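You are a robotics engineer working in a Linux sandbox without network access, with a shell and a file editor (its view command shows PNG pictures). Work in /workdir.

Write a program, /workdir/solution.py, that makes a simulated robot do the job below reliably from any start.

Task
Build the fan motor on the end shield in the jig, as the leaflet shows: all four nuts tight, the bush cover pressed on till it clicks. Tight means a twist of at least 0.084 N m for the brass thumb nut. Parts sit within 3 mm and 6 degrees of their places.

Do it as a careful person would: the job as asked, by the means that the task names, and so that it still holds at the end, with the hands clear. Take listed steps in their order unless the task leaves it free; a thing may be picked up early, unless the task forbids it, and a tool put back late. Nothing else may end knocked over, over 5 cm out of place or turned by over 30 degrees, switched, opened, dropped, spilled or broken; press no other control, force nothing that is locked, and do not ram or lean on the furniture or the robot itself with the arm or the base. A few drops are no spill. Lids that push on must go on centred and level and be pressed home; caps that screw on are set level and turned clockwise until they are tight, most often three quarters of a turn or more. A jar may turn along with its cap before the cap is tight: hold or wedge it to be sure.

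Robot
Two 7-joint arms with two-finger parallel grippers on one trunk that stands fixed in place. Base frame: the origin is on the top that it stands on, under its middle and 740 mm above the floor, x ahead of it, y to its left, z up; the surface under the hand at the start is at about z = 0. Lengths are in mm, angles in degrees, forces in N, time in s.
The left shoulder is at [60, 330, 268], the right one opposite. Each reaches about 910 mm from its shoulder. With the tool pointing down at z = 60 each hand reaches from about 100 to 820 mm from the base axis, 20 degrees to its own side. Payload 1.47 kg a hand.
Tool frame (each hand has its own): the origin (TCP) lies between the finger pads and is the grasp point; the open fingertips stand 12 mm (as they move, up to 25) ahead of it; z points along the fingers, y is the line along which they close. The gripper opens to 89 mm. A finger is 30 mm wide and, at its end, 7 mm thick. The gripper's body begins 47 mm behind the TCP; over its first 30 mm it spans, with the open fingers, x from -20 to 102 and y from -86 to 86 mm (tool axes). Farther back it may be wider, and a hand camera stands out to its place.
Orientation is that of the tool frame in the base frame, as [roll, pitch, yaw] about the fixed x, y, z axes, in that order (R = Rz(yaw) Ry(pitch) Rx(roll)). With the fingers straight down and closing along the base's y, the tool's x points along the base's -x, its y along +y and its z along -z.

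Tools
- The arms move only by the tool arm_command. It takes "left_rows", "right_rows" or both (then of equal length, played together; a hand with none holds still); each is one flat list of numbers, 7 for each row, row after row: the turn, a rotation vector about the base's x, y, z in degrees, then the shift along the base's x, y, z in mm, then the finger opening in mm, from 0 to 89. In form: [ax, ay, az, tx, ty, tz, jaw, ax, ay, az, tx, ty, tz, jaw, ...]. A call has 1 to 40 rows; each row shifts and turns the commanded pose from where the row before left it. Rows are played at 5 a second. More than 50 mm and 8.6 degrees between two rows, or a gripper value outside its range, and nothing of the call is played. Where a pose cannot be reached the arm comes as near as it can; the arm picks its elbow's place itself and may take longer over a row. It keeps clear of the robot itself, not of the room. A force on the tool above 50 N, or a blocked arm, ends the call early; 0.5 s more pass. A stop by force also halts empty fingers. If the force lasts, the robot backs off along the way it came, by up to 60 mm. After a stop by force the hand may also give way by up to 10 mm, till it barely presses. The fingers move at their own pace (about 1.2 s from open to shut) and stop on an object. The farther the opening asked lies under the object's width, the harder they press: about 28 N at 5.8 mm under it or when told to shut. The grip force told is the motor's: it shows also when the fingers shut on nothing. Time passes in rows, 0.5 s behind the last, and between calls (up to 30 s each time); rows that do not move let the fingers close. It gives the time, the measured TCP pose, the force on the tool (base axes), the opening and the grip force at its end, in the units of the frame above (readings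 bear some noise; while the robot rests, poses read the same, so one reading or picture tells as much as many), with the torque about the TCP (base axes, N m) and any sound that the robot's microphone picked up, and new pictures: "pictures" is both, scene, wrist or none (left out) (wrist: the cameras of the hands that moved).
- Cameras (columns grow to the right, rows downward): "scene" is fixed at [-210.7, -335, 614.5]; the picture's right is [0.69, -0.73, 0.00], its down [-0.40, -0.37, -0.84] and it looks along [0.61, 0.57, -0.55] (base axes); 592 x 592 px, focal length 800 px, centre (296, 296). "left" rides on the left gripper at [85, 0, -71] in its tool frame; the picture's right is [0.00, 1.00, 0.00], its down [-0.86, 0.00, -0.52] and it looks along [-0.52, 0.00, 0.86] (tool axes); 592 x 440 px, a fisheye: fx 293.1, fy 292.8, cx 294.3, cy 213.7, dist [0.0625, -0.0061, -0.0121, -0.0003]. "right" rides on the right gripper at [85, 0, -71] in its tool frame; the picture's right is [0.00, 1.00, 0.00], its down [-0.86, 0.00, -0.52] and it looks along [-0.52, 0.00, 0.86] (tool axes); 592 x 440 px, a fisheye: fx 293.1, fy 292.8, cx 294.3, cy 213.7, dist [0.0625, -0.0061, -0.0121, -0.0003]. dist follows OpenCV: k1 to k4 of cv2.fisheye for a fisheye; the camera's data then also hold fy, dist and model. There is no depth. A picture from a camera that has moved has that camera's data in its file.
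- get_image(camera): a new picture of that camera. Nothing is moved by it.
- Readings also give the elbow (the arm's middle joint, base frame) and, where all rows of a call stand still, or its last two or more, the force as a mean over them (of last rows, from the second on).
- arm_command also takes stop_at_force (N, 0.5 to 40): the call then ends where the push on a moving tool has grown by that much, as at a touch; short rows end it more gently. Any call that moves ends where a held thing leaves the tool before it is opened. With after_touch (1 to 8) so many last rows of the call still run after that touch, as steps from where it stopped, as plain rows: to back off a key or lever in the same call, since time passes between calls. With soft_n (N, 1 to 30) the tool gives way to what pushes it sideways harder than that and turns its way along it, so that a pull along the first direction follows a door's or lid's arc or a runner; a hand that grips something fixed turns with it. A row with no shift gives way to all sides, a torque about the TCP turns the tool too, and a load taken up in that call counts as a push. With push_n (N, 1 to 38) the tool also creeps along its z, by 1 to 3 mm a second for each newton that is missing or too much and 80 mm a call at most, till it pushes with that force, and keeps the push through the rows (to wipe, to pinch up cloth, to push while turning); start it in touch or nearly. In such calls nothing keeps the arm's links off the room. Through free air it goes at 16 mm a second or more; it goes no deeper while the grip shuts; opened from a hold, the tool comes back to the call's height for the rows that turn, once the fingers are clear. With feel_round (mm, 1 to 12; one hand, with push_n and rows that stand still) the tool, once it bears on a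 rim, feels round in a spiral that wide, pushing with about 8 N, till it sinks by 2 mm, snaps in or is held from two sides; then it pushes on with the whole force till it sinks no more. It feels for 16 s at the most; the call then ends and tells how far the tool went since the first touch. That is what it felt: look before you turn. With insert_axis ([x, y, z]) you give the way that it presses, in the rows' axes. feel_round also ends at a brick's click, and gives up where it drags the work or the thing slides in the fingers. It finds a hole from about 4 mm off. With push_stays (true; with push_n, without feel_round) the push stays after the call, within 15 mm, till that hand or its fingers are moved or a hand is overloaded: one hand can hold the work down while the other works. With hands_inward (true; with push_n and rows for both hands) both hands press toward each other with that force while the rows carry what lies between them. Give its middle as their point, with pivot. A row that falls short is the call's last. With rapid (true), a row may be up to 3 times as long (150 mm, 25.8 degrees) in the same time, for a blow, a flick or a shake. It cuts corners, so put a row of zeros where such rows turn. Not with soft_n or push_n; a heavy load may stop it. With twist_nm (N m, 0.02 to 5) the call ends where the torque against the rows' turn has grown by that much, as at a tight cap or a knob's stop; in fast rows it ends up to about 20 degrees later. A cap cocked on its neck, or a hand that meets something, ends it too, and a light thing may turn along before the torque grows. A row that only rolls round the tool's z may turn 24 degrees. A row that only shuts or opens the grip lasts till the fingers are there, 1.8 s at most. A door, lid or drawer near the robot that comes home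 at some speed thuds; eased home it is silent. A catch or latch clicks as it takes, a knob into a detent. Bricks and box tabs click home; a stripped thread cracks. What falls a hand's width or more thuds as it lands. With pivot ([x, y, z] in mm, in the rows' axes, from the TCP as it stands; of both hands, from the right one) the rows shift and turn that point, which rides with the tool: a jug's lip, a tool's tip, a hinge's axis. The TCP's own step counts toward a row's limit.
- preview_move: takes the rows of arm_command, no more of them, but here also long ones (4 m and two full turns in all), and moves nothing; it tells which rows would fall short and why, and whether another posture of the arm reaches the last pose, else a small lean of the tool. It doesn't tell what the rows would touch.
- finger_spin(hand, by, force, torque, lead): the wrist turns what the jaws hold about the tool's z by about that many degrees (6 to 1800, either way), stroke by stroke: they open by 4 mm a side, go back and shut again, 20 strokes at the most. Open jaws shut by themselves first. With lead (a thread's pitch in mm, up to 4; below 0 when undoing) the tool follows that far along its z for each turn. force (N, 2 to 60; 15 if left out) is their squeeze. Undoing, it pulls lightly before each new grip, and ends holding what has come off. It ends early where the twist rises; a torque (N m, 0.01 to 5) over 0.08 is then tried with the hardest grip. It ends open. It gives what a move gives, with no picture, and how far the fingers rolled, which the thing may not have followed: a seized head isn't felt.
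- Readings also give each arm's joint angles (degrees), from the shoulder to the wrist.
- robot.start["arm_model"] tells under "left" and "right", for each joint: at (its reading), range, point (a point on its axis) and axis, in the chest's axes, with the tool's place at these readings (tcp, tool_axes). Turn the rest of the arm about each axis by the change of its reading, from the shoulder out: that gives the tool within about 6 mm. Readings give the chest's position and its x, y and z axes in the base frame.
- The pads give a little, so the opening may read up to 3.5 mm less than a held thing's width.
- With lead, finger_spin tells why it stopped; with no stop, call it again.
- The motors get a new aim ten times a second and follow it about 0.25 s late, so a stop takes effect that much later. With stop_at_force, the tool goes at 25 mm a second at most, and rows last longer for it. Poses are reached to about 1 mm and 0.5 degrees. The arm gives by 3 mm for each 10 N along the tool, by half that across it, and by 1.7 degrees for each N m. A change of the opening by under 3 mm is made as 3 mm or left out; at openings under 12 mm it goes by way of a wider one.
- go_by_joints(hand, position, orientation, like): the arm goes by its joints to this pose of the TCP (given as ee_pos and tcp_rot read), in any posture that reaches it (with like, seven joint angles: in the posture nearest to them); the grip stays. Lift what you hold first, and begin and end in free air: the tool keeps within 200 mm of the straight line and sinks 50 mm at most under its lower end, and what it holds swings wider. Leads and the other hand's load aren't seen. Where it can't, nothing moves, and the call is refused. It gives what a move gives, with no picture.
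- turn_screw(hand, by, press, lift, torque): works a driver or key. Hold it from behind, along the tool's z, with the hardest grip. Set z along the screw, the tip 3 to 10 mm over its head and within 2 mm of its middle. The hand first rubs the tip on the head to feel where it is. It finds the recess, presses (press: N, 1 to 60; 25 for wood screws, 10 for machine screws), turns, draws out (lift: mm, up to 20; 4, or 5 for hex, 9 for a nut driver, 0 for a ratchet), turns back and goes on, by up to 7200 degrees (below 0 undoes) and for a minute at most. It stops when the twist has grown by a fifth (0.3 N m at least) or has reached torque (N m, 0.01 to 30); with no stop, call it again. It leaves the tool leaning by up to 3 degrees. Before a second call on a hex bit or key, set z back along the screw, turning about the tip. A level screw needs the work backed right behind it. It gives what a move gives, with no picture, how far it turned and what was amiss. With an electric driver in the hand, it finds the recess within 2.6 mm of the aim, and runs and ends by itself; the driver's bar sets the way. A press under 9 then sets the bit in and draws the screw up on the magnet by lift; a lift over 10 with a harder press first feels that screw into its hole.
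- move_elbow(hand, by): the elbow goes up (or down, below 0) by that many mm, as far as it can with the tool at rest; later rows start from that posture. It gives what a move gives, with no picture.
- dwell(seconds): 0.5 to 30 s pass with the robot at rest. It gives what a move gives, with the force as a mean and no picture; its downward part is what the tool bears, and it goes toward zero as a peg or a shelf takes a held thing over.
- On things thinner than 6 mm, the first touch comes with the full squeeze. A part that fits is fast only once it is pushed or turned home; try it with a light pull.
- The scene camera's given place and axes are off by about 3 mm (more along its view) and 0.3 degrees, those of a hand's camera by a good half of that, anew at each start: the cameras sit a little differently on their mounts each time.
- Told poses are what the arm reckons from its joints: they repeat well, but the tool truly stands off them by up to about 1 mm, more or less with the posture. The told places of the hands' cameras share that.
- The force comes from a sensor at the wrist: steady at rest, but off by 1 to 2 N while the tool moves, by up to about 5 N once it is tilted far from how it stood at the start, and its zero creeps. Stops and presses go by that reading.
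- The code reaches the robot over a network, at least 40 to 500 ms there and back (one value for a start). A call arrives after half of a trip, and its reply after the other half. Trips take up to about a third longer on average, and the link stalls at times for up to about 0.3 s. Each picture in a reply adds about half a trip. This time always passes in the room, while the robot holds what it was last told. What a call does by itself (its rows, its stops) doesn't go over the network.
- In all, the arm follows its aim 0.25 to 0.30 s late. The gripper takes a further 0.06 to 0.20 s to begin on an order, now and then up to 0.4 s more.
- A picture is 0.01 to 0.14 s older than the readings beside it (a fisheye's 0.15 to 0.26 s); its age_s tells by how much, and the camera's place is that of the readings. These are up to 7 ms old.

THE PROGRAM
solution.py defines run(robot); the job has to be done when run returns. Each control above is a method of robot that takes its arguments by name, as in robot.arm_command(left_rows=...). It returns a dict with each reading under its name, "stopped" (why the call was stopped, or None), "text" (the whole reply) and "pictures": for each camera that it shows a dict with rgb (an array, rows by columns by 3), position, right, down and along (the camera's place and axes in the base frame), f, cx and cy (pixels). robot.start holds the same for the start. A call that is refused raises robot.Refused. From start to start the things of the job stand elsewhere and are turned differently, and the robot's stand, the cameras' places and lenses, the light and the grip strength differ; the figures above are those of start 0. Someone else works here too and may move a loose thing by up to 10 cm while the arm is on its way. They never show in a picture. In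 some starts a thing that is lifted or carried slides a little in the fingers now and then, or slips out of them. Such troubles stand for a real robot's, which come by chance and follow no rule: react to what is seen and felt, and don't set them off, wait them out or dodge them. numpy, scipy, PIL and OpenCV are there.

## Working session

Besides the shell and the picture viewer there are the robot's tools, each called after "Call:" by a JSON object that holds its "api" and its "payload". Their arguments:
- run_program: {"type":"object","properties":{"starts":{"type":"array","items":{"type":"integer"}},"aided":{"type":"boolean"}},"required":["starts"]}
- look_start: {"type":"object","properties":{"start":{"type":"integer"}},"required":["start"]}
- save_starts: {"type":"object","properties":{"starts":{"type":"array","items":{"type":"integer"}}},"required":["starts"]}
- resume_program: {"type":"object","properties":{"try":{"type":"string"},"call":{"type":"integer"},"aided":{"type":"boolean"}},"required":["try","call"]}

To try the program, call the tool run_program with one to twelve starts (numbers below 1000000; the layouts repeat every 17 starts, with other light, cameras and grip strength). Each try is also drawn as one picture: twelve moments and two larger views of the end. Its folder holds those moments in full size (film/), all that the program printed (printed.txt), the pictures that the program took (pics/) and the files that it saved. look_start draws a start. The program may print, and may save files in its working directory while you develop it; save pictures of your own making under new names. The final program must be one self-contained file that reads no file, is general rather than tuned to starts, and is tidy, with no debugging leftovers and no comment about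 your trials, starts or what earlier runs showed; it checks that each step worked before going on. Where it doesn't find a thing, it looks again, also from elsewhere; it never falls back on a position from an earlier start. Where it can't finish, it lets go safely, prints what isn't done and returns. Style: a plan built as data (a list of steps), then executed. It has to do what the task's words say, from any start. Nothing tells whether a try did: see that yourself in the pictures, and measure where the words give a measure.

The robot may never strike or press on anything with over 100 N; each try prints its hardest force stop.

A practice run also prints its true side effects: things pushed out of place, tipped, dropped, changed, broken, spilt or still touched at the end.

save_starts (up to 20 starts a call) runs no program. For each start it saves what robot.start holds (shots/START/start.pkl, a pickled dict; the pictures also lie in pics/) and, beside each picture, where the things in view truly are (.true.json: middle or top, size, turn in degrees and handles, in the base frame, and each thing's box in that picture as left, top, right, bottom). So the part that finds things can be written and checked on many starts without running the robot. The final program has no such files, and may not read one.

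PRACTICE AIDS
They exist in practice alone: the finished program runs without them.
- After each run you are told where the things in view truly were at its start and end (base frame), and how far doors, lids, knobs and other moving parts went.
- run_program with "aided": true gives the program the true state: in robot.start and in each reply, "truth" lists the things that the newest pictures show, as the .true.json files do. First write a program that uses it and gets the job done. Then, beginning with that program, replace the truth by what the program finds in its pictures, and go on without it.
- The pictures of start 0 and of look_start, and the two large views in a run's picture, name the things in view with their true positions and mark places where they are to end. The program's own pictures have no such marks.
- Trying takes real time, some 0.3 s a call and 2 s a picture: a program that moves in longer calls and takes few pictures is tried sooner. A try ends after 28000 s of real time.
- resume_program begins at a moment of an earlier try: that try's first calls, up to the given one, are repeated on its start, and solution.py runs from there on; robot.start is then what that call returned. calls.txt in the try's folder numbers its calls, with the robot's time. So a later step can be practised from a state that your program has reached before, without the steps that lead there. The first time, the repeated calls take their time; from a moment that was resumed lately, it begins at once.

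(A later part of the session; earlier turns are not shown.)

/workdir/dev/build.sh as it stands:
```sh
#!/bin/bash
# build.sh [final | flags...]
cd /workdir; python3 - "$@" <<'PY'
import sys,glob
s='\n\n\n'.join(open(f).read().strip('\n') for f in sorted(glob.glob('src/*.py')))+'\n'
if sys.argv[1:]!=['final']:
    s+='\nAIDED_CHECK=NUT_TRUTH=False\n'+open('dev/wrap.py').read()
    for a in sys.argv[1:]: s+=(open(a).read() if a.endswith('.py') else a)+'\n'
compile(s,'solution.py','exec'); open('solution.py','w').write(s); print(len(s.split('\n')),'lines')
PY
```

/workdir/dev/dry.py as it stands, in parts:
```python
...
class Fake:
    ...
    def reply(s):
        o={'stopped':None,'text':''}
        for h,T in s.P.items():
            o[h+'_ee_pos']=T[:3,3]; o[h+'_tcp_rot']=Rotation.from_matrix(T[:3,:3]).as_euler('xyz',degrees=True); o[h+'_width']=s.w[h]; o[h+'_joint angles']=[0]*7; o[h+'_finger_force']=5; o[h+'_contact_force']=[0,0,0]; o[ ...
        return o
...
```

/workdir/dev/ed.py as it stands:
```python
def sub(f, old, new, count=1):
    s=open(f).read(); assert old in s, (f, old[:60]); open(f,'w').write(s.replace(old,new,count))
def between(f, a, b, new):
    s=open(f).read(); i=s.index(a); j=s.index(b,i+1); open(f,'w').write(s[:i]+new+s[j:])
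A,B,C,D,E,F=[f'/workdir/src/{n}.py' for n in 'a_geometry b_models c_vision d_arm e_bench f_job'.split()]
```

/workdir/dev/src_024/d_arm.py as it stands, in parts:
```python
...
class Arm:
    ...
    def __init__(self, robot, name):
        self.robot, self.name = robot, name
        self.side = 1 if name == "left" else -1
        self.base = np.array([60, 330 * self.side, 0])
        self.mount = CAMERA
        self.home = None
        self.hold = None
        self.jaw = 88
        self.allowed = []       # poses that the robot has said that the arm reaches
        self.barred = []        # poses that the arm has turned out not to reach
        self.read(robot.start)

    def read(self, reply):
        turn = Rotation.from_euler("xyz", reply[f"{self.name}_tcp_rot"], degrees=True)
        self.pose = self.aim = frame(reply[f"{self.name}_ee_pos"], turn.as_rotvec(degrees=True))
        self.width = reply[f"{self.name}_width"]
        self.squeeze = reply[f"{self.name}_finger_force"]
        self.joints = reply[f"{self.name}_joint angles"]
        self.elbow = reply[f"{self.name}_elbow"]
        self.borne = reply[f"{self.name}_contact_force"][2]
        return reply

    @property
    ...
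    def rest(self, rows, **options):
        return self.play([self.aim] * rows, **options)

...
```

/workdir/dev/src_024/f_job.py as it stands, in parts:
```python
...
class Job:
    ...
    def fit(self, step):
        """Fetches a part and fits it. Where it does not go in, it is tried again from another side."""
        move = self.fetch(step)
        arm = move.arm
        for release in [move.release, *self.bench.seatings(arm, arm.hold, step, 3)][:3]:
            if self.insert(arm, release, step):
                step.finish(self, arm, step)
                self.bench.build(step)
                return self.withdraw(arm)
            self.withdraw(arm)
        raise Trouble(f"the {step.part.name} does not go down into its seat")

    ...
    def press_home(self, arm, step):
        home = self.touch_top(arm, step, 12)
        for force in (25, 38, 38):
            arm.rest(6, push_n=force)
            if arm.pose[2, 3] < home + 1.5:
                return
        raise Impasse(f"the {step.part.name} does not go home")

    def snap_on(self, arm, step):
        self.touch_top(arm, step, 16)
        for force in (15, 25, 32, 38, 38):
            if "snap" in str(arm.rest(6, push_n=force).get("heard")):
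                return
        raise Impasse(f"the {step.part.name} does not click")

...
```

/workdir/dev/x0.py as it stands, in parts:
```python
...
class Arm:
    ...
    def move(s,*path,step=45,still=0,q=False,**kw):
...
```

Call:
{"api": "run_program", "payload": {"starts": [340,345,348,352,354,343,341,342,344,346,349,350]}}

```text
start 340: the program ran to its end; ended at 1706 s after 707 calls; force stops 0; side effects: none; picture: runs/024_start340/film.png
truly, at the start (base frame, mm): bronze bush middle [481.0, 313.0, 7.0], turned 42.0 degrees; felt oil ring middle [420.0, 539.0, 23.0], turned -90.0 degrees; bronze bush middle [218.0, 439.0, 7.0], turned -13.0 degrees; felt oil ring middle [420.0, 484.0, 23.0], turned -90.0 degrees; wound stator middle [295.0, 611.0, 21.0], turned -144.0 degrees; cage rotor middle [201.0, 354.0, 50.0], turned -20.0 degrees; blue spacer middle [472.0, 206.0, 6.0], turned 69.0 degrees; red fibre washer middle [420.0, 429.0, 22.0], turned -90.0 degrees; front end shield middle [356.0, 47.0, 13.0], turned 53.0 degrees; white shaft collar middle [365.0, 139.0, 8.0], turned 116.0 degrees; box capacitor middle [362.0, 429.0, 16.0], turned -116.0 degrees; brass thumb nut middle [435.0, -57.0, 7.0], turned 103.0 degrees; brass thumb nut middle [231.0, -35.0, 7.0], turned 96.0 degrees; brass thumb nut middle [286.0, 140.0, 7.0], turned 2.0 degrees; brass thumb nut middle [83.0, 137.0, 7.0], turned -33.0 degrees; black bush cover middle [174.0, 169.0, 8.0], turned -139.0 degrees
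truly, at the end (base frame, mm): wound stator middle [301.0, 264.0, 52.0], turned 180.0 degrees; cage rotor middle [301.0, 264.0, 76.0], turned -35.0 degrees; front end shield middle [301.0, 264.0, 76.0], turned 90.0 degrees; white shaft collar middle [302.0, 264.0, 109.0], turned 145.0 degrees; box capacitor middle [347.0, 263.0, 40.0], turned 90.0 degrees; brass thumb nut middle [323.0, 241.0, 92.0], turned -135.0 degrees; brass thumb nut middle [277.0, 287.0, 92.0], turned 101.0 degrees; brass thumb nut middle [277.0, 241.0, 92.0], turned -11.0 degrees; brass thumb nut middle [323.0, 287.0, 92.0], turned 12.0 degrees; black bush cover middle [301.0, 264.0, 92.0], turned -78.0 degrees; parts bin middle [580.0, -480.0, 63.0], turned -88.0 degrees; rear end shield middle [314.0, 264.0, 58.0], turned -90.0 degrees

start 345: the program ran to its end; ended at 1844 s after 734 calls; force stops 0; side effects: none; picture: runs/024_start345/film.png
truly, at the start (base frame, mm): bronze bush middle [197.0, 215.0, 7.0], turned 33.0 degrees; felt oil ring middle [607.0, 297.0, 23.0], turned -135.0 degrees; bronze bush middle [627.0, 440.0, 7.0], turned -36.0 degrees; felt oil ring middle [568.0, 258.0, 23.0], turned -135.0 degrees; wound stator middle [255.0, 329.0, 21.0], turned 17.0 degrees; cage rotor middle [480.0, 141.0, 50.0], turned -92.0 degrees; blue spacer middle [552.0, 489.0, 6.0], turned 67.0 degrees; red fibre washer middle [530.0, 219.0, 22.0], turned -135.0 degrees; front end shield middle [172.0, 68.0, 13.0], turned 59.0 degrees; white shaft collar middle [366.0, 79.0, 8.0], turned 50.0 degrees; box capacitor middle [300.0, -7.0, 16.0], turned -82.0 degrees; brass thumb nut middle [386.0, 269.0, 7.0], turned 110.0 degrees; brass thumb nut middle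 [120.0, 31.0, 7.0], turned -150.0 degrees; brass thumb nut middle [143.0, -90.0, 7.0], turned 62.0 degrees; brass thumb nut middle [271.0, -64.0, 7.0], turned -167.0 degrees; black bush cover middle [379.0, 20.0, 8.0], turned -9.0 degrees
truly, at the end (base frame, mm): wound stator middle [328.0, 186.0, 52.0], turned -45.0 degrees; cage rotor middle [328.0, 186.0, 76.0], turned -103.0 degrees; front end shield middle [328.0, 186.0, 76.0], turned 45.0 degrees; white shaft collar middle [329.0, 186.0, 109.0], turned 52.0 degrees; box capacitor middle [360.0, 154.0, 40.0], turned 45.0 degrees; brass thumb nut middle [295.0, 187.0, 92.0], turned 87.0 degrees; brass thumb nut middle [327.0, 219.0, 92.0], turned 102.0 degrees; brass thumb nut middle [328.0, 154.0, 92.0], turned 4.0 degrees; brass thumb nut middle [360.0, 187.0, 92.0], turned 80.0 degrees; black bush cover middle [328.0, 186.0, 92.0], turned 21.0 degrees; fan motor leaflet middle [531.0, -51.0, 133.0], turned -131.0 degrees

start 348: the program ran to its end; ended at 1844 s after 705 calls; force stops 0; side effects: none; picture: runs/024_start348/film.png
truly, at the start (base frame, mm): bronze bush middle [565.0, 163.0, 7.0], turned 138.0 degrees; felt oil ring middle [607.0, 296.0, 23.0], turned -135.0 degrees; bronze bush middle [476.0, 263.0, 7.0], turned -154.0 degrees; felt oil ring middle [569.0, 257.0, 23.0], turned -135.0 degrees; wound stator middle [309.0, 362.0, 21.0], turned -53.0 degrees; cage rotor middle [416.0, 98.0, 50.0], turned -107.0 degrees; blue spacer middle [535.0, 299.0, 6.0], turned -13.0 degrees; red fibre washer middle [530.0, 218.0, 22.0], turned -135.0 degrees; front end shield middle [161.0, 270.0, 13.0], turned -78.0 degrees; white shaft collar middle [306.0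, -152.0, 8.0], turned -108.0 degrees; box capacitor middle [254.0, 9.0, 16.0], turned -161.0 degrees; brass thumb nut middle [272.0, 278.0, 7.0], turned -178.0 degrees; brass thumb nut middle [418.0, 4.0, 7.0], turned -69.0 degrees; brass thumb nut middle [316.0, -64.0, 7.0], turned 110.0 degrees; brass thumb nut middle [202.0, 15.0, 7.0], turned 79.0 degrees; black bush cover middle [94.0, 85.0, 8.0], turned -5.0 degrees
truly, at the end (base frame, mm): wound stator middle [328.0, 187.0, 52.0], turned -135.0 degrees; cage rotor middle [329.0, 186.0, 76.0], turned -117.0 degrees; front end shield middle [328.0, 187.0, 76.0], turned -135.0 degrees; white shaft collar middle [329.0, 186.0, 109.0], turned -114.0 degrees; box capacitor middle [361.0, 155.0, 40.0], turned -135.0 degrees; brass thumb nut middle [296.0, 187.0, 92.0], turned 81.0 degrees; brass thumb nut middle [361.0, 187.0, 92.0], turned -46.0 degrees; brass thumb nut middle [328.0, 155.0, 92.0], turned 34.0 degrees; brass thumb nut middle [328.0, 220.0, 92.0], turned 41.0 degrees; black bush cover middle [328.0, 187.0, 92.0], turned 6.0 degrees; fan motor leaflet middle [570.0, -37.0, 133.0], turned -134.0 degrees
Trying again: the left arm does not get there.
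Trying again: the fingers did not close on the bush.

start 352: the program ran to its end; ended at 1669 s after 698 calls; force stops 0; side effects: none; picture: runs/024_start352/film.png
truly, at the start (base frame, mm): bronze bush middle [190.0, 250.0, 7.0], turned 83.0 degrees; felt oil ring middle [420.0, 339.0, 23.0], turned -90.0 degrees; bronze bush middle [369.0, 177.0, 7.0], turned 144.0 degrees; felt oil ring middle [420.0, 284.0, 23.0], turned -90.0 degrees; wound stator middle [194.0, 388.0, 21.0], turned 149.0 degrees; cage rotor middle [436.0, 63.0, 50.0], turned -82.0 degrees; blue spacer middle [310.0, 409.0, 6.0], turned -161.0 degrees; red fibre washer middle [420.0, 229.0, 22.0], turned -90.0 degrees; front end shield middle [185.0, 79.0, 13.0], turned -63.0 degrees; white shaft collar middle [458.0, -114.0, 8.0], turned 62.0 degrees; box capacitor middle [266.0, 234.0, 16.0], turned 142.0 degrees; brass thumb nut middle [293.0, -55.0, 7.0], turned 27.0 degrees; brass thumb nut middle [416.0, 129.0, 7.0], turned -5.0 degrees; brass thumb nut middle [485.0, -45.0, 7.0], turned -40.0 degrees; brass thumb nut middle [387.0, -201.0, 7.0], turned -165.0 degrees; black bush cover middle [251.0, -114.0, 8.0], turned 92.0 degrees
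truly, at the end (base frame, mm): bronze bush middle [300.0, 64.0, 90.0], turned 73.0 degrees; felt oil ring middle [300.0, 63.0, 92.0], turned 165.0 degrees; wound stator middle [300.0, 64.0, 52.0], turned 90.0 degrees; cage rotor middle [300.0, 63.0, 76.0], turned -108.0 degrees; front end shield middle [300.0, 64.0, 76.0], turned 0.0 degrees; white shaft collar middle [300.0, 63.0, 109.0], turned 122.0 degrees; box capacitor middle [347.0, 64.0, 40.0], turned 90.0 degrees; brass thumb nut middle [277.0, 41.0, 92.0], turned 27.0 degrees; brass thumb nut middle [323.0, 87.0, 92.0], turned -45.0 degrees; brass thumb nut middle [323.0, 41.0, 92.0], turned 133.0 degrees; brass thumb nut middle [277.0, 87.0, 92.0], turned -32.0 degrees; black bush cover middle [300.0, 64.0, 92.0], turned 62.0 degrees

start 354: the program ran to its end; ended at 1663 s after 699 calls; force stops 0; side effects: none; picture: runs/024_start354/film.png
truly, at the start (base frame, mm): bronze bush middle [364.0, 326.0, 7.0], turned -151.0 degrees; felt oil ring middle [607.0, 297.0, 23.0], turned -135.0 degrees; bronze bush middle [419.0, 100.0, 7.0], turned 74.0 degrees; felt oil ring middle [568.0, 258.0, 23.0], turned -135.0 degrees; wound stator middle [211.0, 104.0, 21.0], turned -100.0 degrees; cage rotor middle [471.0, 419.0, 50.0], turned 71.0 degrees; blue spacer middle [419.0, 287.0, 6.0], turned 16.0 degrees; red fibre washer middle [530.0, 219.0, 22.0], turned -135.0 degrees; front end shield middle [164.0, -39.0, 13.0], turned 64.0 degrees; white shaft collar middle [311.0, 67.0, 8.0], turned 118.0 degrees; box capacitor middle [224.0, -138.0, 16.0], turned -79.0 degrees; brass thumb nut middle [206.0, 197.0, 7.0], turned 99.0 degrees; brass thumb nut middle [266.0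, 355.0, 7.0], turned 101.0 degrees; brass thumb nut middle [304.0, -53.0, 7.0], turned -43.0 degrees; brass thumb nut middle [75.0, -26.0, 7.0], turned 88.0 degrees; black bush cover middle [130.0, 64.0, 8.0], turned 107.0 degrees
truly, at the end (base frame, mm): wound stator middle [328.0, 187.0, 52.0], turned -45.0 degrees; cage rotor middle [328.0, 187.0, 76.0], turned 11.0 degrees; front end shield middle [328.0, 187.0, 76.0], turned 135.0 degrees; white shaft collar middle [328.0, 187.0, 109.0], turned -169.0 degrees; box capacitor middle [361.0, 155.0, 40.0], turned 45.0 degrees; brass thumb nut middle [296.0, 187.0, 92.0], turned 66.0 degrees; brass thumb nut middle [361.0, 187.0, 92.0], turned 80.0 degrees; brass thumb nut middle [328.0, 220.0, 92.0], turned -41.0 degrees; brass thumb nut middle [328.0, 155.0, 92.0], turned 4.0 degrees; black bush cover middle [328.0, 187.0, 92.0], turned 92.0 degrees; fan motor leaflet middle [548.0, -20.0, 133.0], turned -133.0 degrees

start 343: the program ran to its end; ended at 1728 s after 773 calls; force stops 0; side effects: none; picture: runs/024_start343/film.png
truly, at the start (base frame, mm): bronze bush middle [418.0, 159.0, 7.0], turned -42.0 degrees; felt oil ring middle [370.0, 489.0, 23.0], turned -97.0 degrees; bronze bush middle [175.0, 231.0, 7.0], turned -97.0 degrees; felt oil ring middle [370.0, 434.0, 23.0], turned -90.0 degrees; wound stator middle [462.0, 530.0, 21.0], turned 55.0 degrees; cage rotor middle [310.0, 473.0, 50.0], turned 69.0 degrees; blue spacer middle [416.0, 230.0, 6.0], turned -9.0 degrees; red fibre washer middle [370.0, 379.0, 22.0], turned -90.0 degrees; front end shield middle [238.0, 379.0, 13.0], turned -115.0 degrees; white shaft collar middle [259.0, 80.0, 8.0],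 turned 109.0 degrees; box capacitor middle [253.0, 33.0, 16.0], turned 31.0 degrees; brass thumb nut middle [393.0, 318.0, 7.0], turned -94.0 degrees; brass thumb nut middle [303.0, 86.0, 7.0], turned -172.0 degrees; brass thumb nut middle [102.0, 183.0, 7.0], turned -143.0 degrees; brass thumb nut middle [387.0, 67.0, 7.0], turned -97.0 degrees; black bush cover middle [396.0, -84.0, 8.0], turned 48.0 degrees
truly, at the end (base frame, mm): wound stator middle [250.0, 214.0, 52.0], turned 0.0 degrees; cage rotor middle [250.0, 213.0, 76.0], turned 42.0 degrees; front end shield middle [250.0, 213.0, 76.0], turned -90.0 degrees; white shaft collar middle [250.0, 214.0, 109.0], turned 154.0 degrees; box capacitor middle [296.0, 214.0, 40.0], turned 90.0 degrees; brass thumb nut middle [273.0, 237.0, 92.0], turned 129.0 degrees; brass thumb nut middle [227.0, 191.0, 92.0], turned -98.0 degrees; brass thumb nut middle [227.0, 237.0, 92.0], turned 19.0 degrees; brass thumb nut middle [273.0, 191.0, 92.0], turned 115.0 degrees; black bush cover middle [250.0, 213.0, 92.0], turned 93.0 degrees; parts bin middle [530.0, -530.0, 63.0], turned -88.0 degrees
Trying again: the fingers met something at the bush.

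start 341: the program ran to its end; ended at 1615 s after 697 calls; force stops 0; side effects: none; picture: runs/024_start341/film.png
truly, at the start (base frame, mm): bronze bush middle [259.0, -176.0, 7.0], turned 9.0 degrees; felt oil ring middle [370.0, 289.0, 23.0], turned -90.0 degrees; bronze bush middle [225.0, -99.0, 7.0], turned 45.0 degrees; felt oil ring middle [370.0, 234.0, 23.0], turned -90.0 degrees; wound stator middle [278.0, 166.0, 21.0], turned -69.0 degrees; cage rotor middle [109.0, 252.0, 50.0], turned -158.0 degrees; blue spacer middle [431.0, 240.0, 6.0], turned -87.0 degrees; red fibre washer middle [370.0, 179.0, 22.0], turned -90.0 degrees; front end shield middle [131.0, 88.0, 13.0], turned 136.0 degrees; white shaft collar middle [398.0, -253.0, 8.0], turned -118.0 degrees; box capacitor middle [385.0, 29.0, 16.0], turned -172.0 degrees; brass thumb nut middle [233.0, -334.0, 7.0], turned 111.0 degrees; brass thumb nut middle [408.0, 91.0, 7.0], turned -76.0 degrees; brass thumb nut middle [315.0, -213.0, 7.0], turned -156.0 degrees; brass thumb nut middle [355.0, 90.0, 7.0], turned -79.0 degrees; black bush cover middle [191.0, -152.0, 8.0], turned -108.0 degrees
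truly, at the end (base frame, mm): bronze bush middle [250.0, 13.0, 90.0], turned 47.0 degrees; felt oil ring middle [250.0, 12.0, 92.0], turned -94.0 degrees; wound stator middle [250.0, 13.0, 52.0], turned -90.0 degrees; cage rotor middle [250.0, 13.0, 76.0], turned -112.0 degrees; front end shield middle [250.0, 13.0, 76.0], turned 180.0 degrees; white shaft collar middle [250.0, 12.0, 109.0], turned -47.0 degrees; box capacitor middle [296.0, 14.0, 40.0], turned 90.0 degrees; brass thumb nut middle [273.0, -9.0, 92.0], turned -23.0 degrees; brass thumb nut middle [273.0, 37.0, 92.0], turned -24.0 degrees; brass thumb nut middle [227.0, 37.0, 92.0], turned -2.0 degrees; brass thumb nut middle [227.0, -9.0, 92.0], turned -32.0 degrees; black bush cover middle [250.0, 13.0, 92.0], turned -152.0 degrees

start 342: the program ran to its end; ended at 2178 s after 1104 calls; force stops 0; side effects: none; picture: runs/024_start342/film.png
truly, at the start (base frame, mm): bronze bush middle [322.0, 382.0, 7.0], turned -69.0 degrees; felt oil ring middle [420.0, 339.0, 23.0], turned -90.0 degrees; bronze bush middle [491.0, 391.0, 7.0], turned 141.0 degrees; felt oil ring middle [420.0, 284.0, 23.0], turned -90.0 degrees; wound stator middle [436.0, 69.0, 21.0], turned -165.0 degrees; cage rotor middle [339.0, 226.0, 15.0], turned -179.0 degrees; blue spacer middle [517.0, 350.0, 6.0], turned -153.0 degrees; red fibre washer middle [420.0, 229.0, 22.0], turned -90.0 degrees; front end shield middle [107.0, 8.0, 13.0], turned 52.0 degrees; white shaft collar middle [238.0, -68.0, 8.0], turned 18.0 degrees; box capacitor middle [124.0, -205.0, 16.0], turned 14.0 degrees; brass thumb nut middle [342.0, -97.0, 7.0], turned -132.0 degrees; brass thumb nut middle [279.0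, -152.0, 7.0], turned -180.0 degrees; brass thumb nut middle [474.0, -109.0, 7.0], turned 55.0 degrees; brass thumb nut middle [400.0, -132.0, 7.0], turned 98.0 degrees; black bush cover middle [290.0, -235.0, 8.0], turned 8.0 degrees
truly, at the end (base frame, mm): felt oil ring middle [302.0, 62.0, 96.0], turned 176.0 degrees; bronze bush middle [300.0, 64.0, 91.0], turned 42.0 degrees; wound stator middle [300.0, 63.0, 52.0], turned -90.0 degrees; cage rotor middle [300.0, 63.0, 76.0], turned 86.0 degrees; front end shield middle [300.0, 63.0, 76.0], turned 0.0 degrees; white shaft collar middle [238.0, -68.0, 8.0], turned 18.0 degrees; box capacitor middle [346.0, 64.0, 40.0], turned 90.0 degrees; brass thumb nut middle [276.0, 41.0, 92.0], turned -26.0 degrees; brass thumb nut middle [276.0, 87.0, 92.0], turned -27.0 degrees; brass thumb nut middle [322.0, 41.0, 92.0], turned -41.0 degrees; brass thumb nut middle [322.0, 87.0, 92.0], turned -25.0 degrees; black bush cover middle [290.0, -235.0, 8.0], turned 8.0 degrees
Trying again: the felt ring has slipped.
Stopped: the felt ring is not to be seen. Not fitted: felt ring, cover, collar.

start 344: the program ran to its end; ended at 1721 s after 760 calls; force stops 0; side effects: none; picture: runs/024_start344/film.png
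truly, at the start (base frame, mm): bronze bush middle [273.0, -5.0, 7.0], turned -133.0 degrees; felt oil ring middle [607.0, 297.0, 23.0], turned -135.0 degrees; bronze bush middle [209.0, 166.0, 7.0], turned -156.0 degrees; felt oil ring middle [568.0, 258.0, 23.0], turned -135.0 degrees; wound stator middle [506.0, 472.0, 21.0], turned 52.0 degrees; cage rotor middle [420.0, 327.0, 16.0], turned 135.0 degrees; blue spacer middle [459.0, 154.0, 6.0], turned -65.0 degrees; red fibre washer middle [530.0, 219.0, 22.0], turned -135.0 degrees; front end shield middle [62.0, 179.0, 13.0], turned 89.0 degrees; white shaft collar middle [242.0, -52.0, 8.0], turned -75.0 degrees; box capacitor middle [198.0, 76.0, 16.0], turned -178.0 degrees; brass thumb nut middle [476.0, 252.0, 7.0], turned -118.0 degrees; brass thumb nut middle [234.0, 227.0, 7.0], turned -22.0 degrees; brass thumb nut middle [372.0, 299.0, 7.0], turned -13.0 degrees; brass thumb nut middle [168.0, -112.0, 7.0], turned -21.0 degrees; black bush cover middle [416.0, 116.0, 8.0], turned -31.0 degrees
truly, at the end (base frame, mm): felt oil ring middle [328.0, 186.0, 92.0], turned -179.0 degrees; bronze bush middle [329.0, 187.0, 90.0], turned -180.0 degrees; wound stator middle [329.0, 186.0, 52.0], turned -45.0 degrees; cage rotor middle [329.0, 187.0, 76.0], turned 108.0 degrees; front end shield middle [329.0, 187.0, 76.0], turned 45.0 degrees; white shaft collar middle [242.0, -52.0, 8.0], turned -75.0 degrees; box capacitor middle [361.0, 153.0, 40.0], turned -135.0 degrees; brass thumb nut middle [328.0, 219.0, 92.0], turned 1.0 degrees; brass thumb nut middle [361.0, 186.0, 92.0], turned 58.0 degrees; brass thumb nut middle [296.0, 186.0, 92.0], turned 57.0 degrees; brass thumb nut middle [328.0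, 154.0, 92.0], turned 69.0 degrees; black bush cover middle [329.0, 187.0, 92.0], turned -46.0 degrees; fan motor leaflet middle [488.0, -44.0, 133.0], turned -141.0 degrees
Trying again: the fingers did not close on the bush.
Stopped: the cover does not click. Not fitted: cover, collar.

start 346: the program ran to its end; ended at 1990 s after 950 calls; force stops 0; side effects: none; picture: runs/024_start346/film.png
truly, at the start (base frame, mm): bronze bush middle [246.0, 181.0, 7.0], turned 135.0 degrees; felt oil ring middle [320.0, 339.0, 23.0], turned -90.0 degrees; bronze bush middle [-37.0, 288.0, 7.0], turned -179.0 degrees; felt oil ring middle [320.0, 284.0, 23.0], turned -90.0 degrees; wound stator middle [287.0, 442.0, 21.0], turned -37.0 degrees; cage rotor middle [-4.0, 102.0, 50.0], turned 7.0 degrees; blue spacer middle [203.0, 186.0, 6.0], turned -71.0 degrees; red fibre washer middle [320.0, 229.0, 22.0], turned -90.0 degrees; front end shield middle [129.0, -58.0, 13.0], turned -83.0 degrees; white shaft collar middle [333.0, -43.0, 8.0], turned 19.0 degrees; box capacitor middle [58.0, 89.0, 16.0], turned 138.0 degrees; brass thumb nut middle [165.0, -322.0, 7.0], turned 144.0 degrees; brass thumb nut middle [287.0, -161.0, 7.0], turned 94.0 degrees; brass thumb nut middle [150.0, 189.0, 7.0], turned 145.0 degrees; brass thumb nut middle [245.0, -139.0, 7.0], turned -129.0 degrees; black bush cover middle [398.0, -236.0, 8.0], turned -165.0 degrees
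truly, at the end (base frame, mm): felt oil ring middle [200.0, 64.0, 92.0], turned 107.0 degrees; bronze bush middle [200.0, 64.0, 91.0], turned -149.0 degrees; wound stator middle [201.0, 64.0, 52.0], turned -90.0 degrees; cage rotor middle [200.0, 64.0, 76.0], turned -22.0 degrees; front end shield middle [200.0, 64.0, 76.0], turned 180.0 degrees; white shaft collar middle [200.0, 65.0, 109.0], turned 64.0 degrees; box capacitor middle [246.0, 65.0, 40.0], turned 91.0 degrees; brass thumb nut middle [223.0, 41.0, 92.0], turned -169.0 degrees; brass thumb nut middle [177.0, 87.0, 92.0], turned -90.0 degrees; brass thumb nut middle [177.0, 41.0, 92.0], turned 166.0 degrees; brass thumb nut middle [223.0, 87.0, 92.0], turned 3.0 degrees; black bush cover middle [200.0, 64.0, 92.0], turned -88.0 degrees; parts bin middle [480.0, -680.0, 63.0], turned -88.0 degrees
Trying again: the felt ring has slipped.
Trying again: the felt ring has slipped.

start 349: the program ran to its end; ended at 1855 s after 765 calls; force stops 0; side effects: none; picture: runs/024_start349/film.png
truly, at the start (base frame, mm): bronze bush middle [202.0, 56.0, 7.0], turned 166.0 degrees; felt oil ring middle [420.0, 339.0, 23.0], turned -90.0 degrees; bronze bush middle [355.0, 173.0, 7.0], turned -159.0 degrees; felt oil ring middle [421.0, 284.0, 23.0], turned -71.0 degrees; wound stator middle [134.0, 167.0, 21.0], turned 43.0 degrees; cage rotor middle [404.0, 268.0, 15.0], turned 53.0 degrees; blue spacer middle [459.0, 311.0, 6.0], turned 149.0 degrees; red fibre washer middle [420.0, 229.0, 22.0], turned -90.0 degrees; front end shield middle [213.0, -58.0, 13.0], turned -96.0 degrees; white shaft collar middle [455.0, -303.0, 8.0], turned 147.0 degrees; box capacitor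 middle [439.0, 61.0, 16.0], turned 21.0 degrees; brass thumb nut middle [345.0, -131.0, 7.0], turned -3.0 degrees; brass thumb nut middle [457.0, -45.0, 7.0], turned 23.0 degrees; brass thumb nut middle [411.0, 107.0, 7.0], turned 11.0 degrees; brass thumb nut middle [398.0, -151.0, 7.0], turned -12.0 degrees; black bush cover middle [386.0, -246.0, 8.0], turned -145.0 degrees
truly, at the end (base frame, mm): felt oil ring middle [300.0, 65.0, 92.0], turned -136.0 degrees; bronze bush middle [300.0, 64.0, 91.0], turned 135.0 degrees; wound stator middle [300.0, 65.0, 52.0], turned 0.0 degrees; cage rotor middle [300.0, 64.0, 76.0], turned -48.0 degrees; front end shield middle [300.0, 64.0, 76.0], turned -90.0 degrees; white shaft collar middle [299.0, 64.0, 109.0], turned -123.0 degrees; box capacitor middle [346.0, 65.0, 40.0], turned 90.0 degrees; brass thumb nut middle [277.0, 87.0, 92.0], turned -134.0 degrees; brass thumb nut middle [323.0, 87.0, 92.0], turned -118.0 degrees; brass thumb nut middle [277.0, 41.0, 92.0], turned -17.0 degrees; brass thumb nut middle [323.0, 41.0, 92.0], turned -158.0 degrees; black bush cover middle [300.0, 64.0, 92.0], turned -70.0 degrees

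start 350: the program ran to its end; ended at 1889 s after 822 calls; force stops 0; side effects: none; picture: runs/024_start350/film.png
truly, at the start (base frame, mm): bronze bush middle [258.0, 213.0, 7.0], turned 141.0 degrees; felt oil ring middle [370.0, 389.0, 23.0], turned -90.0 degrees; bronze bush middle [425.0, 495.0, 7.0], turned 166.0 degrees; felt oil ring middle [370.0, 334.0, 23.0], turned -90.0 degrees; wound stator middle [302.0, 289.0, 21.0], turned 6.0 degrees; cage rotor middle [406.0, 71.0, 15.0], turned -88.0 degrees; blue spacer middle [156.0, 164.0, 6.0], turned 138.0 degrees; red fibre washer middle [370.0, 279.0, 22.0], turned -90.0 degrees; front end shield middle [194.0, -53.0, 13.0], turned -34.0 degrees; white shaft collar middle [112.0, 151.0, 8.0], turned -64.0 degrees; box capacitor middle [271.0, -23.0, 16.0], turned 17.0 degrees; brass thumb nut middle [314.0, -41.0, 7.0], turned -113.0 degrees; brass thumb nut middle [67.0, 105.0, 7.0], turned -117.0 degrees; brass thumb nut middle [357.0, 120.0, 7.0], turned -170.0 degrees; brass thumb nut middle [433.0, -17.0, 7.0], turned 124.0 degrees; black bush cover middle [384.0, -170.0, 8.0], turned -140.0 degrees
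truly, at the end (base frame, mm): wound stator middle [251.0, 115.0, 52.0], turned 180.0 degrees; cage rotor middle [251.0, 114.0, 76.0], turned -32.0 degrees; blue spacer middle [251.0, 115.0, 70.0], turned 105.0 degrees; front end shield middle [251.0, 114.0, 76.0], turned -90.0 degrees; white shaft collar middle [251.0, 114.0, 109.0], turned -34.0 degrees; box capacitor middle [297.0, 115.0, 40.0], turned 90.0 degrees; brass thumb nut middle [273.0, 137.0, 92.0], turned -27.0 degrees; brass thumb nut middle [227.0, 137.0, 92.0], turned -108.0 degrees; brass thumb nut middle [227.0, 91.0, 92.0], turned 25.0 degrees; brass thumb nut middle [273.0, 91.0, 92.0], turned -149.0 degrees; black bush cover middle [251.0, 114.0, 92.0], turned -77.0 degrees
Trying again: the stator has slipped.
```

```bash
cd /workdir; ls runs/024_start344 runs/024_start344/pics | head -80; tail -40 runs/024_start344/calls.txt | cut -c1-260
```

```text
runs/024_start344:
calls.txt
film
film.png
pics
printed.txt
solution.py

runs/024_start344/pics:
000_left.json
000_left.png
000_right.json
000_right.png
000_scene.json
000_scene.png
008_left.json
008_left.png
010_left.json
010_left.png
013_right.json
013_right.png
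015_right.json
015_right.png
030_left.json
030_left.png
037_left.json
037_left.png
042_left.json
042_left.png
046_left.json
046_left.png
059_right.json
059_right.png
063_right.json
063_right.png
068_right.json
068_right.png
084_left.json
084_left.png
095_left.json
095_left.png
109_left.json
109_left.png
122_left.json
122_left.png
132_left.json
132_left.png
157_left.json
157_left.png
170_left.json
170_left.png
189_left.json
189_left.png
201_left.json
201_left.png
216_left.json
216_left.png
244_left.json
244_left.png
253_left.json
253_left.png
267_left.json
267_left.png
278_left.json
278_left.png
290_left.json
290_left.png
302_left.json
302_left.png
316_left.json
316_left.png
343_right.json
343_right.png
353_right.json
353_right.png
372_left.json
372_left.png
395_left.json
395_left.png
399_left.json
721 1665.5 s arm_command
722 1665.9 s preview_move
723 1666.0 s preview_move
724 1667.4 s arm_command
725 1667.5 s preview_move
726 1668.7 s go_by_joints
727 1670.6 s go_by_joints
728 1672.2 s arm_command
729 1673.2 s arm_command
730 1675.1 s preview_move
731 1675.2 s preview_move
732 1676.3 s go_by_joints
733 1678.9 s arm_command
734 1680.4 s arm_command
735 1681.6 s arm_command
736 1683.2 s arm_command
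737 1683.5 s preview_move
738 1684.7 s arm_command
739 1685.8 s go_by_joints
740 1687.1 s go_by_joints
741 1688.1 s arm_command
742 1689.2 s arm_command
743 1691.3 s arm_command
744 1695.2 s arm_command
745 1698.1 s arm_command
746 1698.9 s arm_command
747 1699.9 s arm_command
748 1701.2 s arm_command
749 1702.4 s arm_command
750 1705.2 s arm_command
751 1707.1 s arm_command
752 1708.9 s arm_command
753 1710.7 s arm_command
754 1712.5 s arm_command
755 1714.4 s arm_command
756 1716.2 s arm_command
757 1717.4 s arm_command
758 1717.5 s preview_move
759 1719.2 s go_by_joints
760 1720.8 s go_by_joints
```

View /workdir/runs/024_start342/film.png

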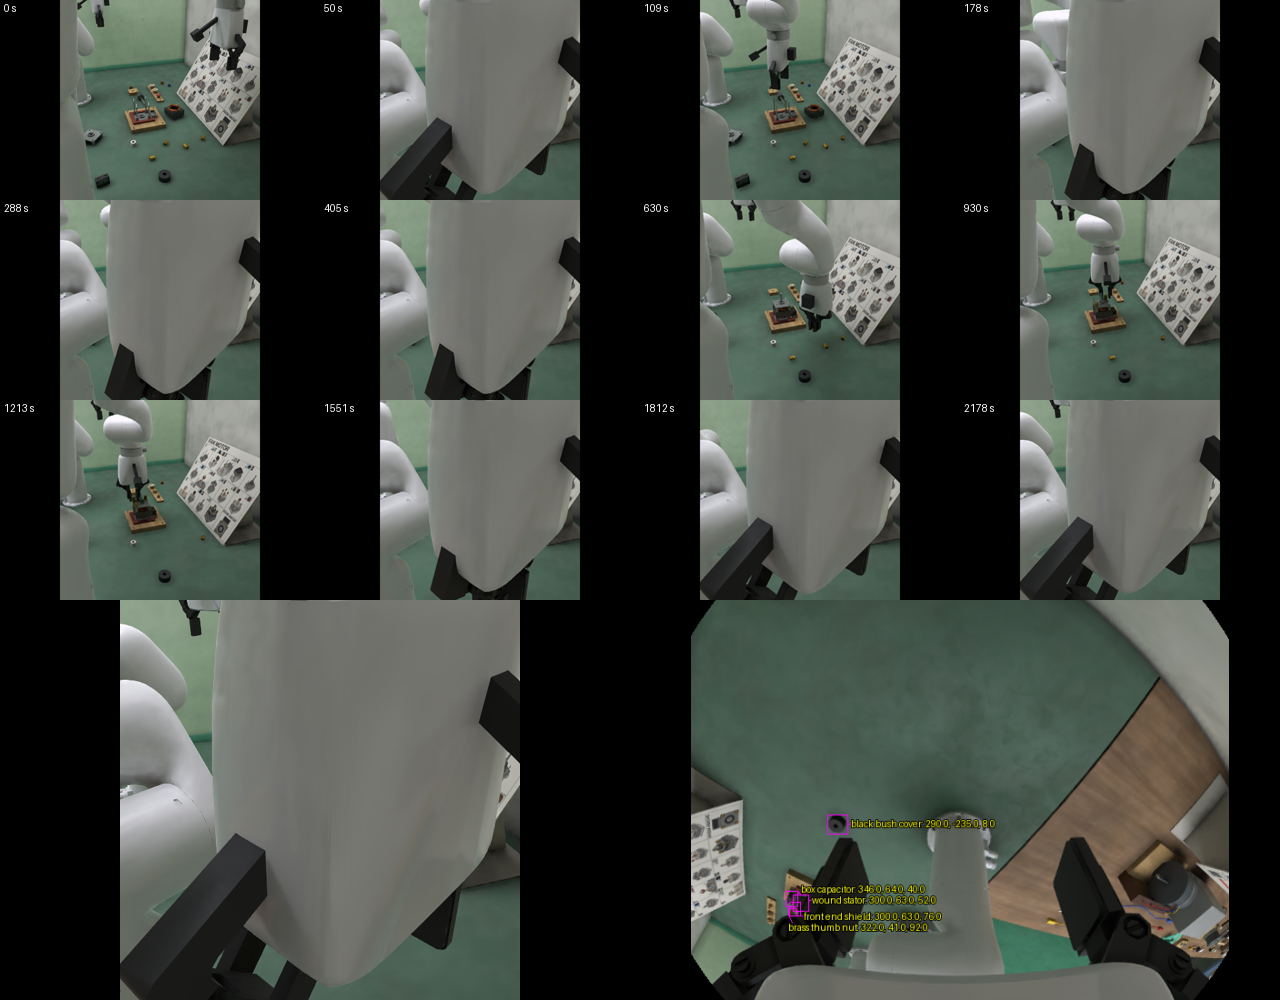

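```bash
cd /workdir; grep -h -B7 -A1 "snap" runs/022*/log.txt | grep -v "^--" | cut -c1-210 | head -45; grep -ho "heard: [a-z ,]*" runs/02*/log.txt | sort | uniq -c
```

```text
 INSERTED True height 1.5 off [ 0.  -0.3  1.5]
  . 725 1589s l 1r j0 [250.1  14.2 117.8] F [0.  0.2 0.3] w 34.4 28.0 e3/-3
  . 726 1590s l 1r j40 [250.1  14.2 117.8] F [ 0.   0.  -0.1] w 39.6 0.1 e3/-3
  . 727 1592s l 3r j40 [250.1  14.5 133.8] F [ 0.2 -0.2 -0.3] w 39.6 0.1 e3/-4
  . 728 1593s l 1r j16 [250.1  14.6 133.8] F [ 0.2 -0.1 -0.4] w 15.6 0.1 e3/-4
  . 729 1596s l 12r j16 stop_at=4 [250.2  14.  127. ] F [-0.1 -0.1  0.6] w 15.6 0.1 e3/-3 TOUCH
  . 730 1598s l 6r j16 push_n=15 [250.5  13.6 126.6] F [-2.6  4.3 14.8] w 16.1 1.1 e3/-3
  . 731 1599s l 6r j16 push_n=25 [250.8  13.8 125.5] F [-4.7 11.5 26.9] w 16.3 2.3 e3/-3 heard: snap
  . 732 1601s l 6r j16 [250.1  14.3 157.9] F [ 0.1  0.  -0.2] w 15.6 0.1 e4/-4
  . 889 1945s r 1r j0 [300.   61.8 117.3] F [-1.1  5.6  5. ] w 34.0 27.2 e12/-7
  . 890 1947s r 1r j40 [299.6  62.5 117. ] F [1.4 0.9 2.1] w 40.5 0.1 e12/-7
  . 891 1948s r 3r j40 [302.2  58.2 132.6] F [1.2 0.8 2.5] w 40.5 0.1 e11/-5
  . 892 1949s r 1r j40 [299.1  62.5 134.8] F [1.1 0.8 2.4] w 40.5 0.1 e12/-5
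  . 893 1951s r 1r j16 [299.2  62.4 134.7] F [1.2 0.7 2.5] w 16.3 0.1 e12/-5
  . 894 1953s r 11r j16 stop_at=4 [298.9  62.7 126.8] F [1.5 0.4 2.7] w 16.3 0.1 e12/-6 TOUCH
  . 895 1955s r 6r j16 push_n=15 [299.2  63.2 126.4] F [-1.  -4.8 14.1] w 16.3 0.3 e12/-5
  . 896 1958s r 6r j16 push_n=25 [299.7  64.1 125.3] F [-2.5 -6.8 23.7] w 13.3 1.5 e12/-7 heard: snap
  . 897 1960s r 6r j16 [298.7  62.9 158.7] F [1.  0.7 2. ] w 16.0 0.1 e12/-2
 INSERTED True height 1.0 off [-0.5  0.1  1. ]
  . 797 1969s l 1r j0 [249.5 214.  117.6] F [-0.1  0.5  1. ] w 34.4 27.7 e-2/4
  . 798 1971s l 1r j40 [249.5 214.  117.6] F [0.2 0.5 0.4] w 39.6 0.1 e-2/4
  . 799 1973s l 3r j40 [249.9 214.2 135.2] F [ 0.2  0.4 -0.1] w 39.6 0.0 e-1/6
  . 800 1975s l 1r j16 [249.9 214.2 135. ] F [0.3 0.2 0. ] w 15.6 0.0 e-1/5
  . 801 1978s l 11r j16 stop_at=4 [250.1 213.6 126.8] F [0.2 0.1 0.8] w 15.6 0.1 e-1/5 TOUCH
  . 802 1980s l 6r j16 push_n=15 [251.  213.  126.7] F [-4.9  3.  16. ] w 16.1 1.4 e-1/4
  . 803 1982s l 6r j16 push_n=25 [250.4 213.1 125.6] F [-12.7   4.8  27.1] w 16.3 2.8 e-1/4 heard: snap
  . 804 1984s l 6r j16 [249.7 213.8 159.2] F [0.  0.1 0.2] w 15.6 0.1 e-1/4
  . 896 1784s l 23r j0 stop_at=4 [329.3 185.5 117.5] F [-0.3  2.2  0. ] w 33.1 27.5 e1/-3 TOUCH
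 INSERTED True height 1.3 off [ 0.4 -0.2  1.3]
  . 897 1784s l 1r j0 [329.4 185.5 117.5] F [-0.6  1.7 -0.4] w 33.1 27.7 e1/-3
  . 898 1786s l 1r j40 [329.4 186.6 117.3] F [-0.3  1.8 -1. ] w 39.6 0.1 e1/-3
  . 899 1787s l 3r j40 [328.9 185.6 134.6] F [-0.4  1.7 -0.4] w 39.6 0.0 e1/-3
  . 900 1788s l 1r j16 [328.9 185.6 134.4] F [-0.4  1.8 -0.8] w 15.6 0.0 e1/-2
  . 901 1791s l 12r j16 stop_at=4 [329.2 185.4 127.2] F [-0.5  1.6  0.5] w 15.6 0.0 e2/-3 TOUCH
  . 902 1793s l 6r j16 push_n=15 [329.4 185.7 125.7] F [-7.1  5.1 14.7] w 16.1 1.5 e2/-3 heard: snap
  . 903 1795s l 6r j16 [329.5 185.8 164.5] F [-0.2  1.9 -0.6] w 15.6 0.1 e1/-5
  . 758 1743s r 2r j0 [199.3  62.9 117.7] F [3.9 0.7 4.3] w 34.4 28.6 e6/0
  . 759 1745s r 1r j40 [199.5  63.  117.8] F [ 0.4 -0.7 -0.2] w 39.5 0.0 e6/0
  . 760 1746s r 3r j40 [196.3  61.2 130.6] F [ 0.3 -0.7 -0.2] w 39.5 0.1 e6/1
  . 761 1747s r 2r j40 [199.9  62.3 134.7] F [ 0.6 -0.7 -0.2] w 39.5 0.0 e6/2
  . 762 1748s r 1r j16 [199.6  62.9 134.5] F [ 0.5 -0.8 -0.2] w 15.7 0.1 e6/1
  . 763 1751s r 11r j16 stop_at=4 [199.7  62.9 127.2] F [ 0.6 -1.1  0.5] w 15.7 0.0 e6/0 TOUCH
  . 764 1753s r 6r j16 push_n=15 [199.6  63.6 126.9] F [-0.6 -6.6 14.2] w 15.7 0.2 e7/1
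  . 765 1755s r 6r j16 push_n=25 [200.1  64.  125.7] F [ -3.  -10.8  24.4] w 16.0 1.1 e7/1 heard: snap
  . 766 1757s r 6r j16 [199.8  62.6 157.6] F [ 0.3 -0.6 -0.2] w 15.7 0.1 e7/3
     21 heard: snap
      3 heard: thud stopped 
      2 heard: thud stopped in row 
```

```bash
cd /workdir; cp solution.py dev/solution_024.py; cat > solution.py <<'EOF'
def run(robot):
    print(robot.start["text"][:1500])
    print('heard', robot.start.get("heard"))
EOF
```

```text
(no output)
```

Call:
{"api": "resume_program", "payload": {"try": "024_start344", "call": 745}}

```text
start 344: the program ran to its end; ended at 1698 s after 0 calls; force stops 0; side effects: fm cover is still touched; picture: runs/025_start344/film.png
truly, at the start (base frame, mm): bronze bush middle [273.0, -5.0, 7.0], turned -133.0 degrees; felt oil ring middle [607.0, 297.0, 23.0], turned -135.0 degrees; bronze bush middle [209.0, 166.0, 7.0], turned -156.0 degrees; felt oil ring middle [568.0, 258.0, 23.0], turned -135.0 degrees; wound stator middle [506.0, 472.0, 21.0], turned 52.0 degrees; cage rotor middle [420.0, 327.0, 16.0], turned 135.0 degrees; blue spacer middle [459.0, 154.0, 6.0], turned -65.0 degrees; red fibre washer middle [530.0, 219.0, 22.0], turned -135.0 degrees; front end shield middle [62.0, 179.0, 13.0], turned 89.0 degrees; white shaft collar middle [242.0, -52.0, 8.0], turned -75.0 degrees; box capacitor middle [198.0, 76.0, 16.0], turned -178.0 degrees; brass thumb nut middle [476.0, 252.0, 7.0], turned -118.0 degrees; brass thumb nut middle [234.0, 227.0, 7.0], turned -22.0 degrees; brass thumb nut middle [372.0, 299.0, 7.0], turned -13.0 degrees; brass thumb nut middle [168.0, -112.0, 7.0], turned -21.0 degrees; black bush cover middle [416.0, 116.0, 8.0],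 turned -31.0 degrees
truly, at the end (base frame, mm): bronze bush middle [328.0, 187.0, 31.0], turned -89.0 degrees; felt oil ring middle [328.0, 187.0, 92.0], turned -179.0 degrees; bronze bush middle [328.0, 187.0, 90.0], turned -180.0 degrees; felt oil ring middle [327.0, 187.0, 32.0], turned -169.0 degrees; wound stator middle [328.0, 186.0, 52.0], turned -45.0 degrees; cage rotor middle [328.0, 187.0, 76.0], turned 108.0 degrees; blue spacer middle [327.0, 187.0, 70.0], turned -90.0 degrees; red fibre washer middle [328.0, 187.0, 78.0], turned -164.0 degrees; front end shield middle [328.0, 187.0, 76.0], turned 45.0 degrees; white shaft collar middle [242.0, -52.0, 8.0], turned -75.0 degrees; box capacitor middle [360.0, 154.0, 40.0], turned -135.0 degrees; brass thumb nut middle [327.0, 219.0, 92.0], turned 1.0 degrees; brass thumb nut middle [360.0, 187.0, 92.0], turned 58.0 degrees; brass thumb nut middle [295.0, 187.0, 92.0], turned 57.0 degrees; brass thumb nut middle [327.0, 154.0, 92.0], turned 69.0 degrees; black bush cover middle [328.0, 187.0, 92.0], turned -46.0 degrees
clock: 1698.1
left_ee_pos: [328.0, 187.4, 116.3]
left_tcp_rot: [-180.0, -0.6, -45.0]
left_contact_force: [0.7, 0.3, 1.3]
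left_mean force: [-1.07, 1.49, 5.89]
left_moment: [-0.08, -0.02, -0.02]
left_width: 34.4
left_finger_force: 27.7
left_joint angles: [26.8, -23.1, 1.3, 159.7, 1.0, 42.8, -17.8]
left_elbow: [-0.2, 358.9, 558.0]
right_ee_pos: [311.5, -262.1, 339.6]
right_tcp_rot: [-179.9, -0.1, 15.3]
right_contact_force: [0.1, 0.0, 0.0]
right_mean force: [0.21, 0.05, -0.06]
right_moment: [-0.01, 0.0, -0.06]
right_width: 11.5
right_finger_force: 0.1
right_joint angles: [14.9, -42.8, 0.0, 134.4, 0.2, 88.3, -0.4]
right_elbow: [-94.9, -370.9, 519.1]
left joints allow a turn about the tool's z of: [200.0, -240.0]
the left tool went since the first touch: [-1.1, 0.6, -8.9]
chest position: [0.1, 0.1, 268.0]
chest axes: [[1.0, 0.0, 0.0], [0.0, 1.0, 0.0], [0.0, 0.0, 1.0]]
heard: snap
stopped in row 3 (left hand): it sank and bears again, or is held from two sides; the commanded pose is now the measured one
heard snap
```

```bash
cd /workdir; export OMP_NUM_THREADS=1; python3 - <<'EOF'
exec(open('/workdir/dev/ed.py').read())
sub(D,'''        self.jaw = 88
        self.allowed''','''        self.jaw = 88
        self.snapped = False    # a snap has been heard since this was last cleared
        self.allowed''')
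sub(D,'''        self.borne = reply[f"{self.name}_contact_force"][2]
''','''        self.borne = reply[f"{self.name}_contact_force"][2]
        self.snapped |= "snap" in str(reply.get("heard"))
''')
sub(F,'''            if "snap" in str(arm.rest(6, push_n=force).get("heard")):
                return
''','''            arm.rest(6, push_n=force)
            if arm.snapped:
                return
''')
sub(F,'''        arm = move.arm
        for release in [move.release''','''        arm = move.arm
        arm.snapped = False
        for release in [move.release''')
EOF
dev/build.sh final; grep -n snapped solution.py; ls runs/024_start342/pics | tail -150 | grep png | tr '\n' ' '; grep -n "" runs/024_start342/calls.txt | awk '$2>1480 && $2<1640' | head -90 | awk '{printf "%s %s %s; ", $1,$2,$4}'
```

```text
1556 lines
761:        self.snapped = False    # a snap has been heard since this was last cleared
774:        self.snapped |= "snap" in str(reply.get("heard"))
1360:        arm.snapped = False
1453:            if arm.snapped:
421_right.png 428_right.png 443_right.png 447_right.png 453_right.png 480_right.png 490_right.png 506_right.png 510_right.png 534_right.png 538_right.png 545_right.png 569_left.png 573_left.png 597_left.png 601_left.png 608_left.png 625_left.png 634_left.png 654_left.png 665_left.png 677_left.png 683_left.png 689_left.png 695_left.png 701_left.png 708_left.png 715_left.png 723_left.png 729_left.png 735_left.png 741_left.png 754_right.png 760_right.png 766_right.png 772_right.png 778_right.png 784_right.png 790_right.png 797_right.png 803_right.png 809_right.png 815_right.png 821_right.png 827_right.png 833_right.png 839_right.png 845_right.png 855_left.png 858_left.png 864_left.png 869_left.png 874_left.png 880_left.png 885_left.png 891_left.png 897_left.png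 903_left.png 908_left.png 913_left.png 918_left.png 929_right.png 934_right.png 939_right.png 944_right.png 949_right.png 955_right.png 960_right.png 965_right.png 970_right.png 975_right.png 980_right.png 985_right.png 990_right.png 995_right.png 569:569 1480.5 arm_command; 570:570 1482.1 preview_move; 571:571 1484.8 arm_command; 572:572 1486.2 arm_command; 573:573 1487.5 arm_command; 574:574 1489.2 arm_command; 575:575 1489.4 preview_move; 576:576 1491.5 go_by_joints; 577:577 1492.9 go_by_joints; 578:578 1494.8 arm_command; 579:579 1496.3 arm_command; 580:580 1497.6 arm_command; 581:581 1504.5 arm_command; 582:582 1521.8 arm_command; 583:583 1522.7 arm_command; 584:584 1524.8 arm_command; 585:585 1526.1 arm_command; 586:586 1527.2 arm_command; 587:587 1528.2 arm_command; 588:588 1531.5 arm_command; 589:589 1533.4 arm_command; 590:590 1535.5 arm_command; 591:591 1536.8 arm_command; 592:592 1537.0 preview_move; 593:593 1537.1 preview_move; 594:594 1538.4 arm_command; 595:595 1538.5 preview_move; 596:596 1540.3 go_by_joints; 597:597 1541.1 arm_command; 598:598 1542.2 arm_command; 599:599 1542.5 preview_move; 600:600 1542.7 preview_move; 601:601 1543.8 go_by_joints; 602:602 1546.5 arm_command; 603:603 1548.4 arm_command; 604:604 1549.7 arm_command; 605:605 1551.4 arm_command; 606:606 1551.5 preview_move; 607:607 1553.6 go_by_joints; 608:608 1554.6 arm_command; 609:609 1555.8 arm_command; 610:610 1558.2 arm_command; 611:611 1560.8 arm_command; 612:612 1578.7 arm_command; 613:613 1581.0 arm_command; 614:614 1582.1 arm_command; 615:615 1582.2 preview_move; 616:616 1584.0 arm_command; 617:617 1584.4 preview_move; 618:618 1587.0 go_by_joints; 619:619 1588.2 arm_command; 620:620 1590.1 arm_command; 621:621 1590.7 preview_move; 622:622 1590.8 preview_move; 623:623 1591.9 arm_command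; 624:624 1595.5 go_by_joints; 625:625 1596.5 arm_command; 626:626 1597.6 arm_command; 627:627 1598.2 preview_move; 628:628 1598.4 preview_move; 629:629 1599.4 arm_command; 630:630 1601.7 go_by_joints; 631:631 1602.7 arm_command; 632:632 1603.8 arm_command; 633:633 1604.5 preview_move; 634:634 1604.7 preview_move; 635:635 1605.7 arm_command; 636:636 1607.6 go_by_joints; 637:637 1608.7 arm_command; 638:638 1609.8 arm_command; 639:639 1610.4 preview_move; 640:640 1610.5 preview_move; 641:641 1611.6 arm_command; 642:642 1614.0 go_by_joints; 643:643 1615.1 arm_command; 644:644 1616.2 arm_command; 645:645 1616.8 preview_move; 646:646 1616.9 preview_move; 647:647 1618.0 arm_command; 648:648 1620.2 go_by_joints; 649:649 1622.6 go_by_joints; 650:650 1623.7 arm_command; 651:651 1624.7 arm_command; 652:652 1625.3 preview_move; 653:653 1625.5 preview_move; 654:654 1626.5 arm_command; 655:655 1628.1 go_by_joints; 656:656 1629.6 go_by_joints; 657:657 1630.7 arm_command; 658:658 1631.8 arm_command; 
```

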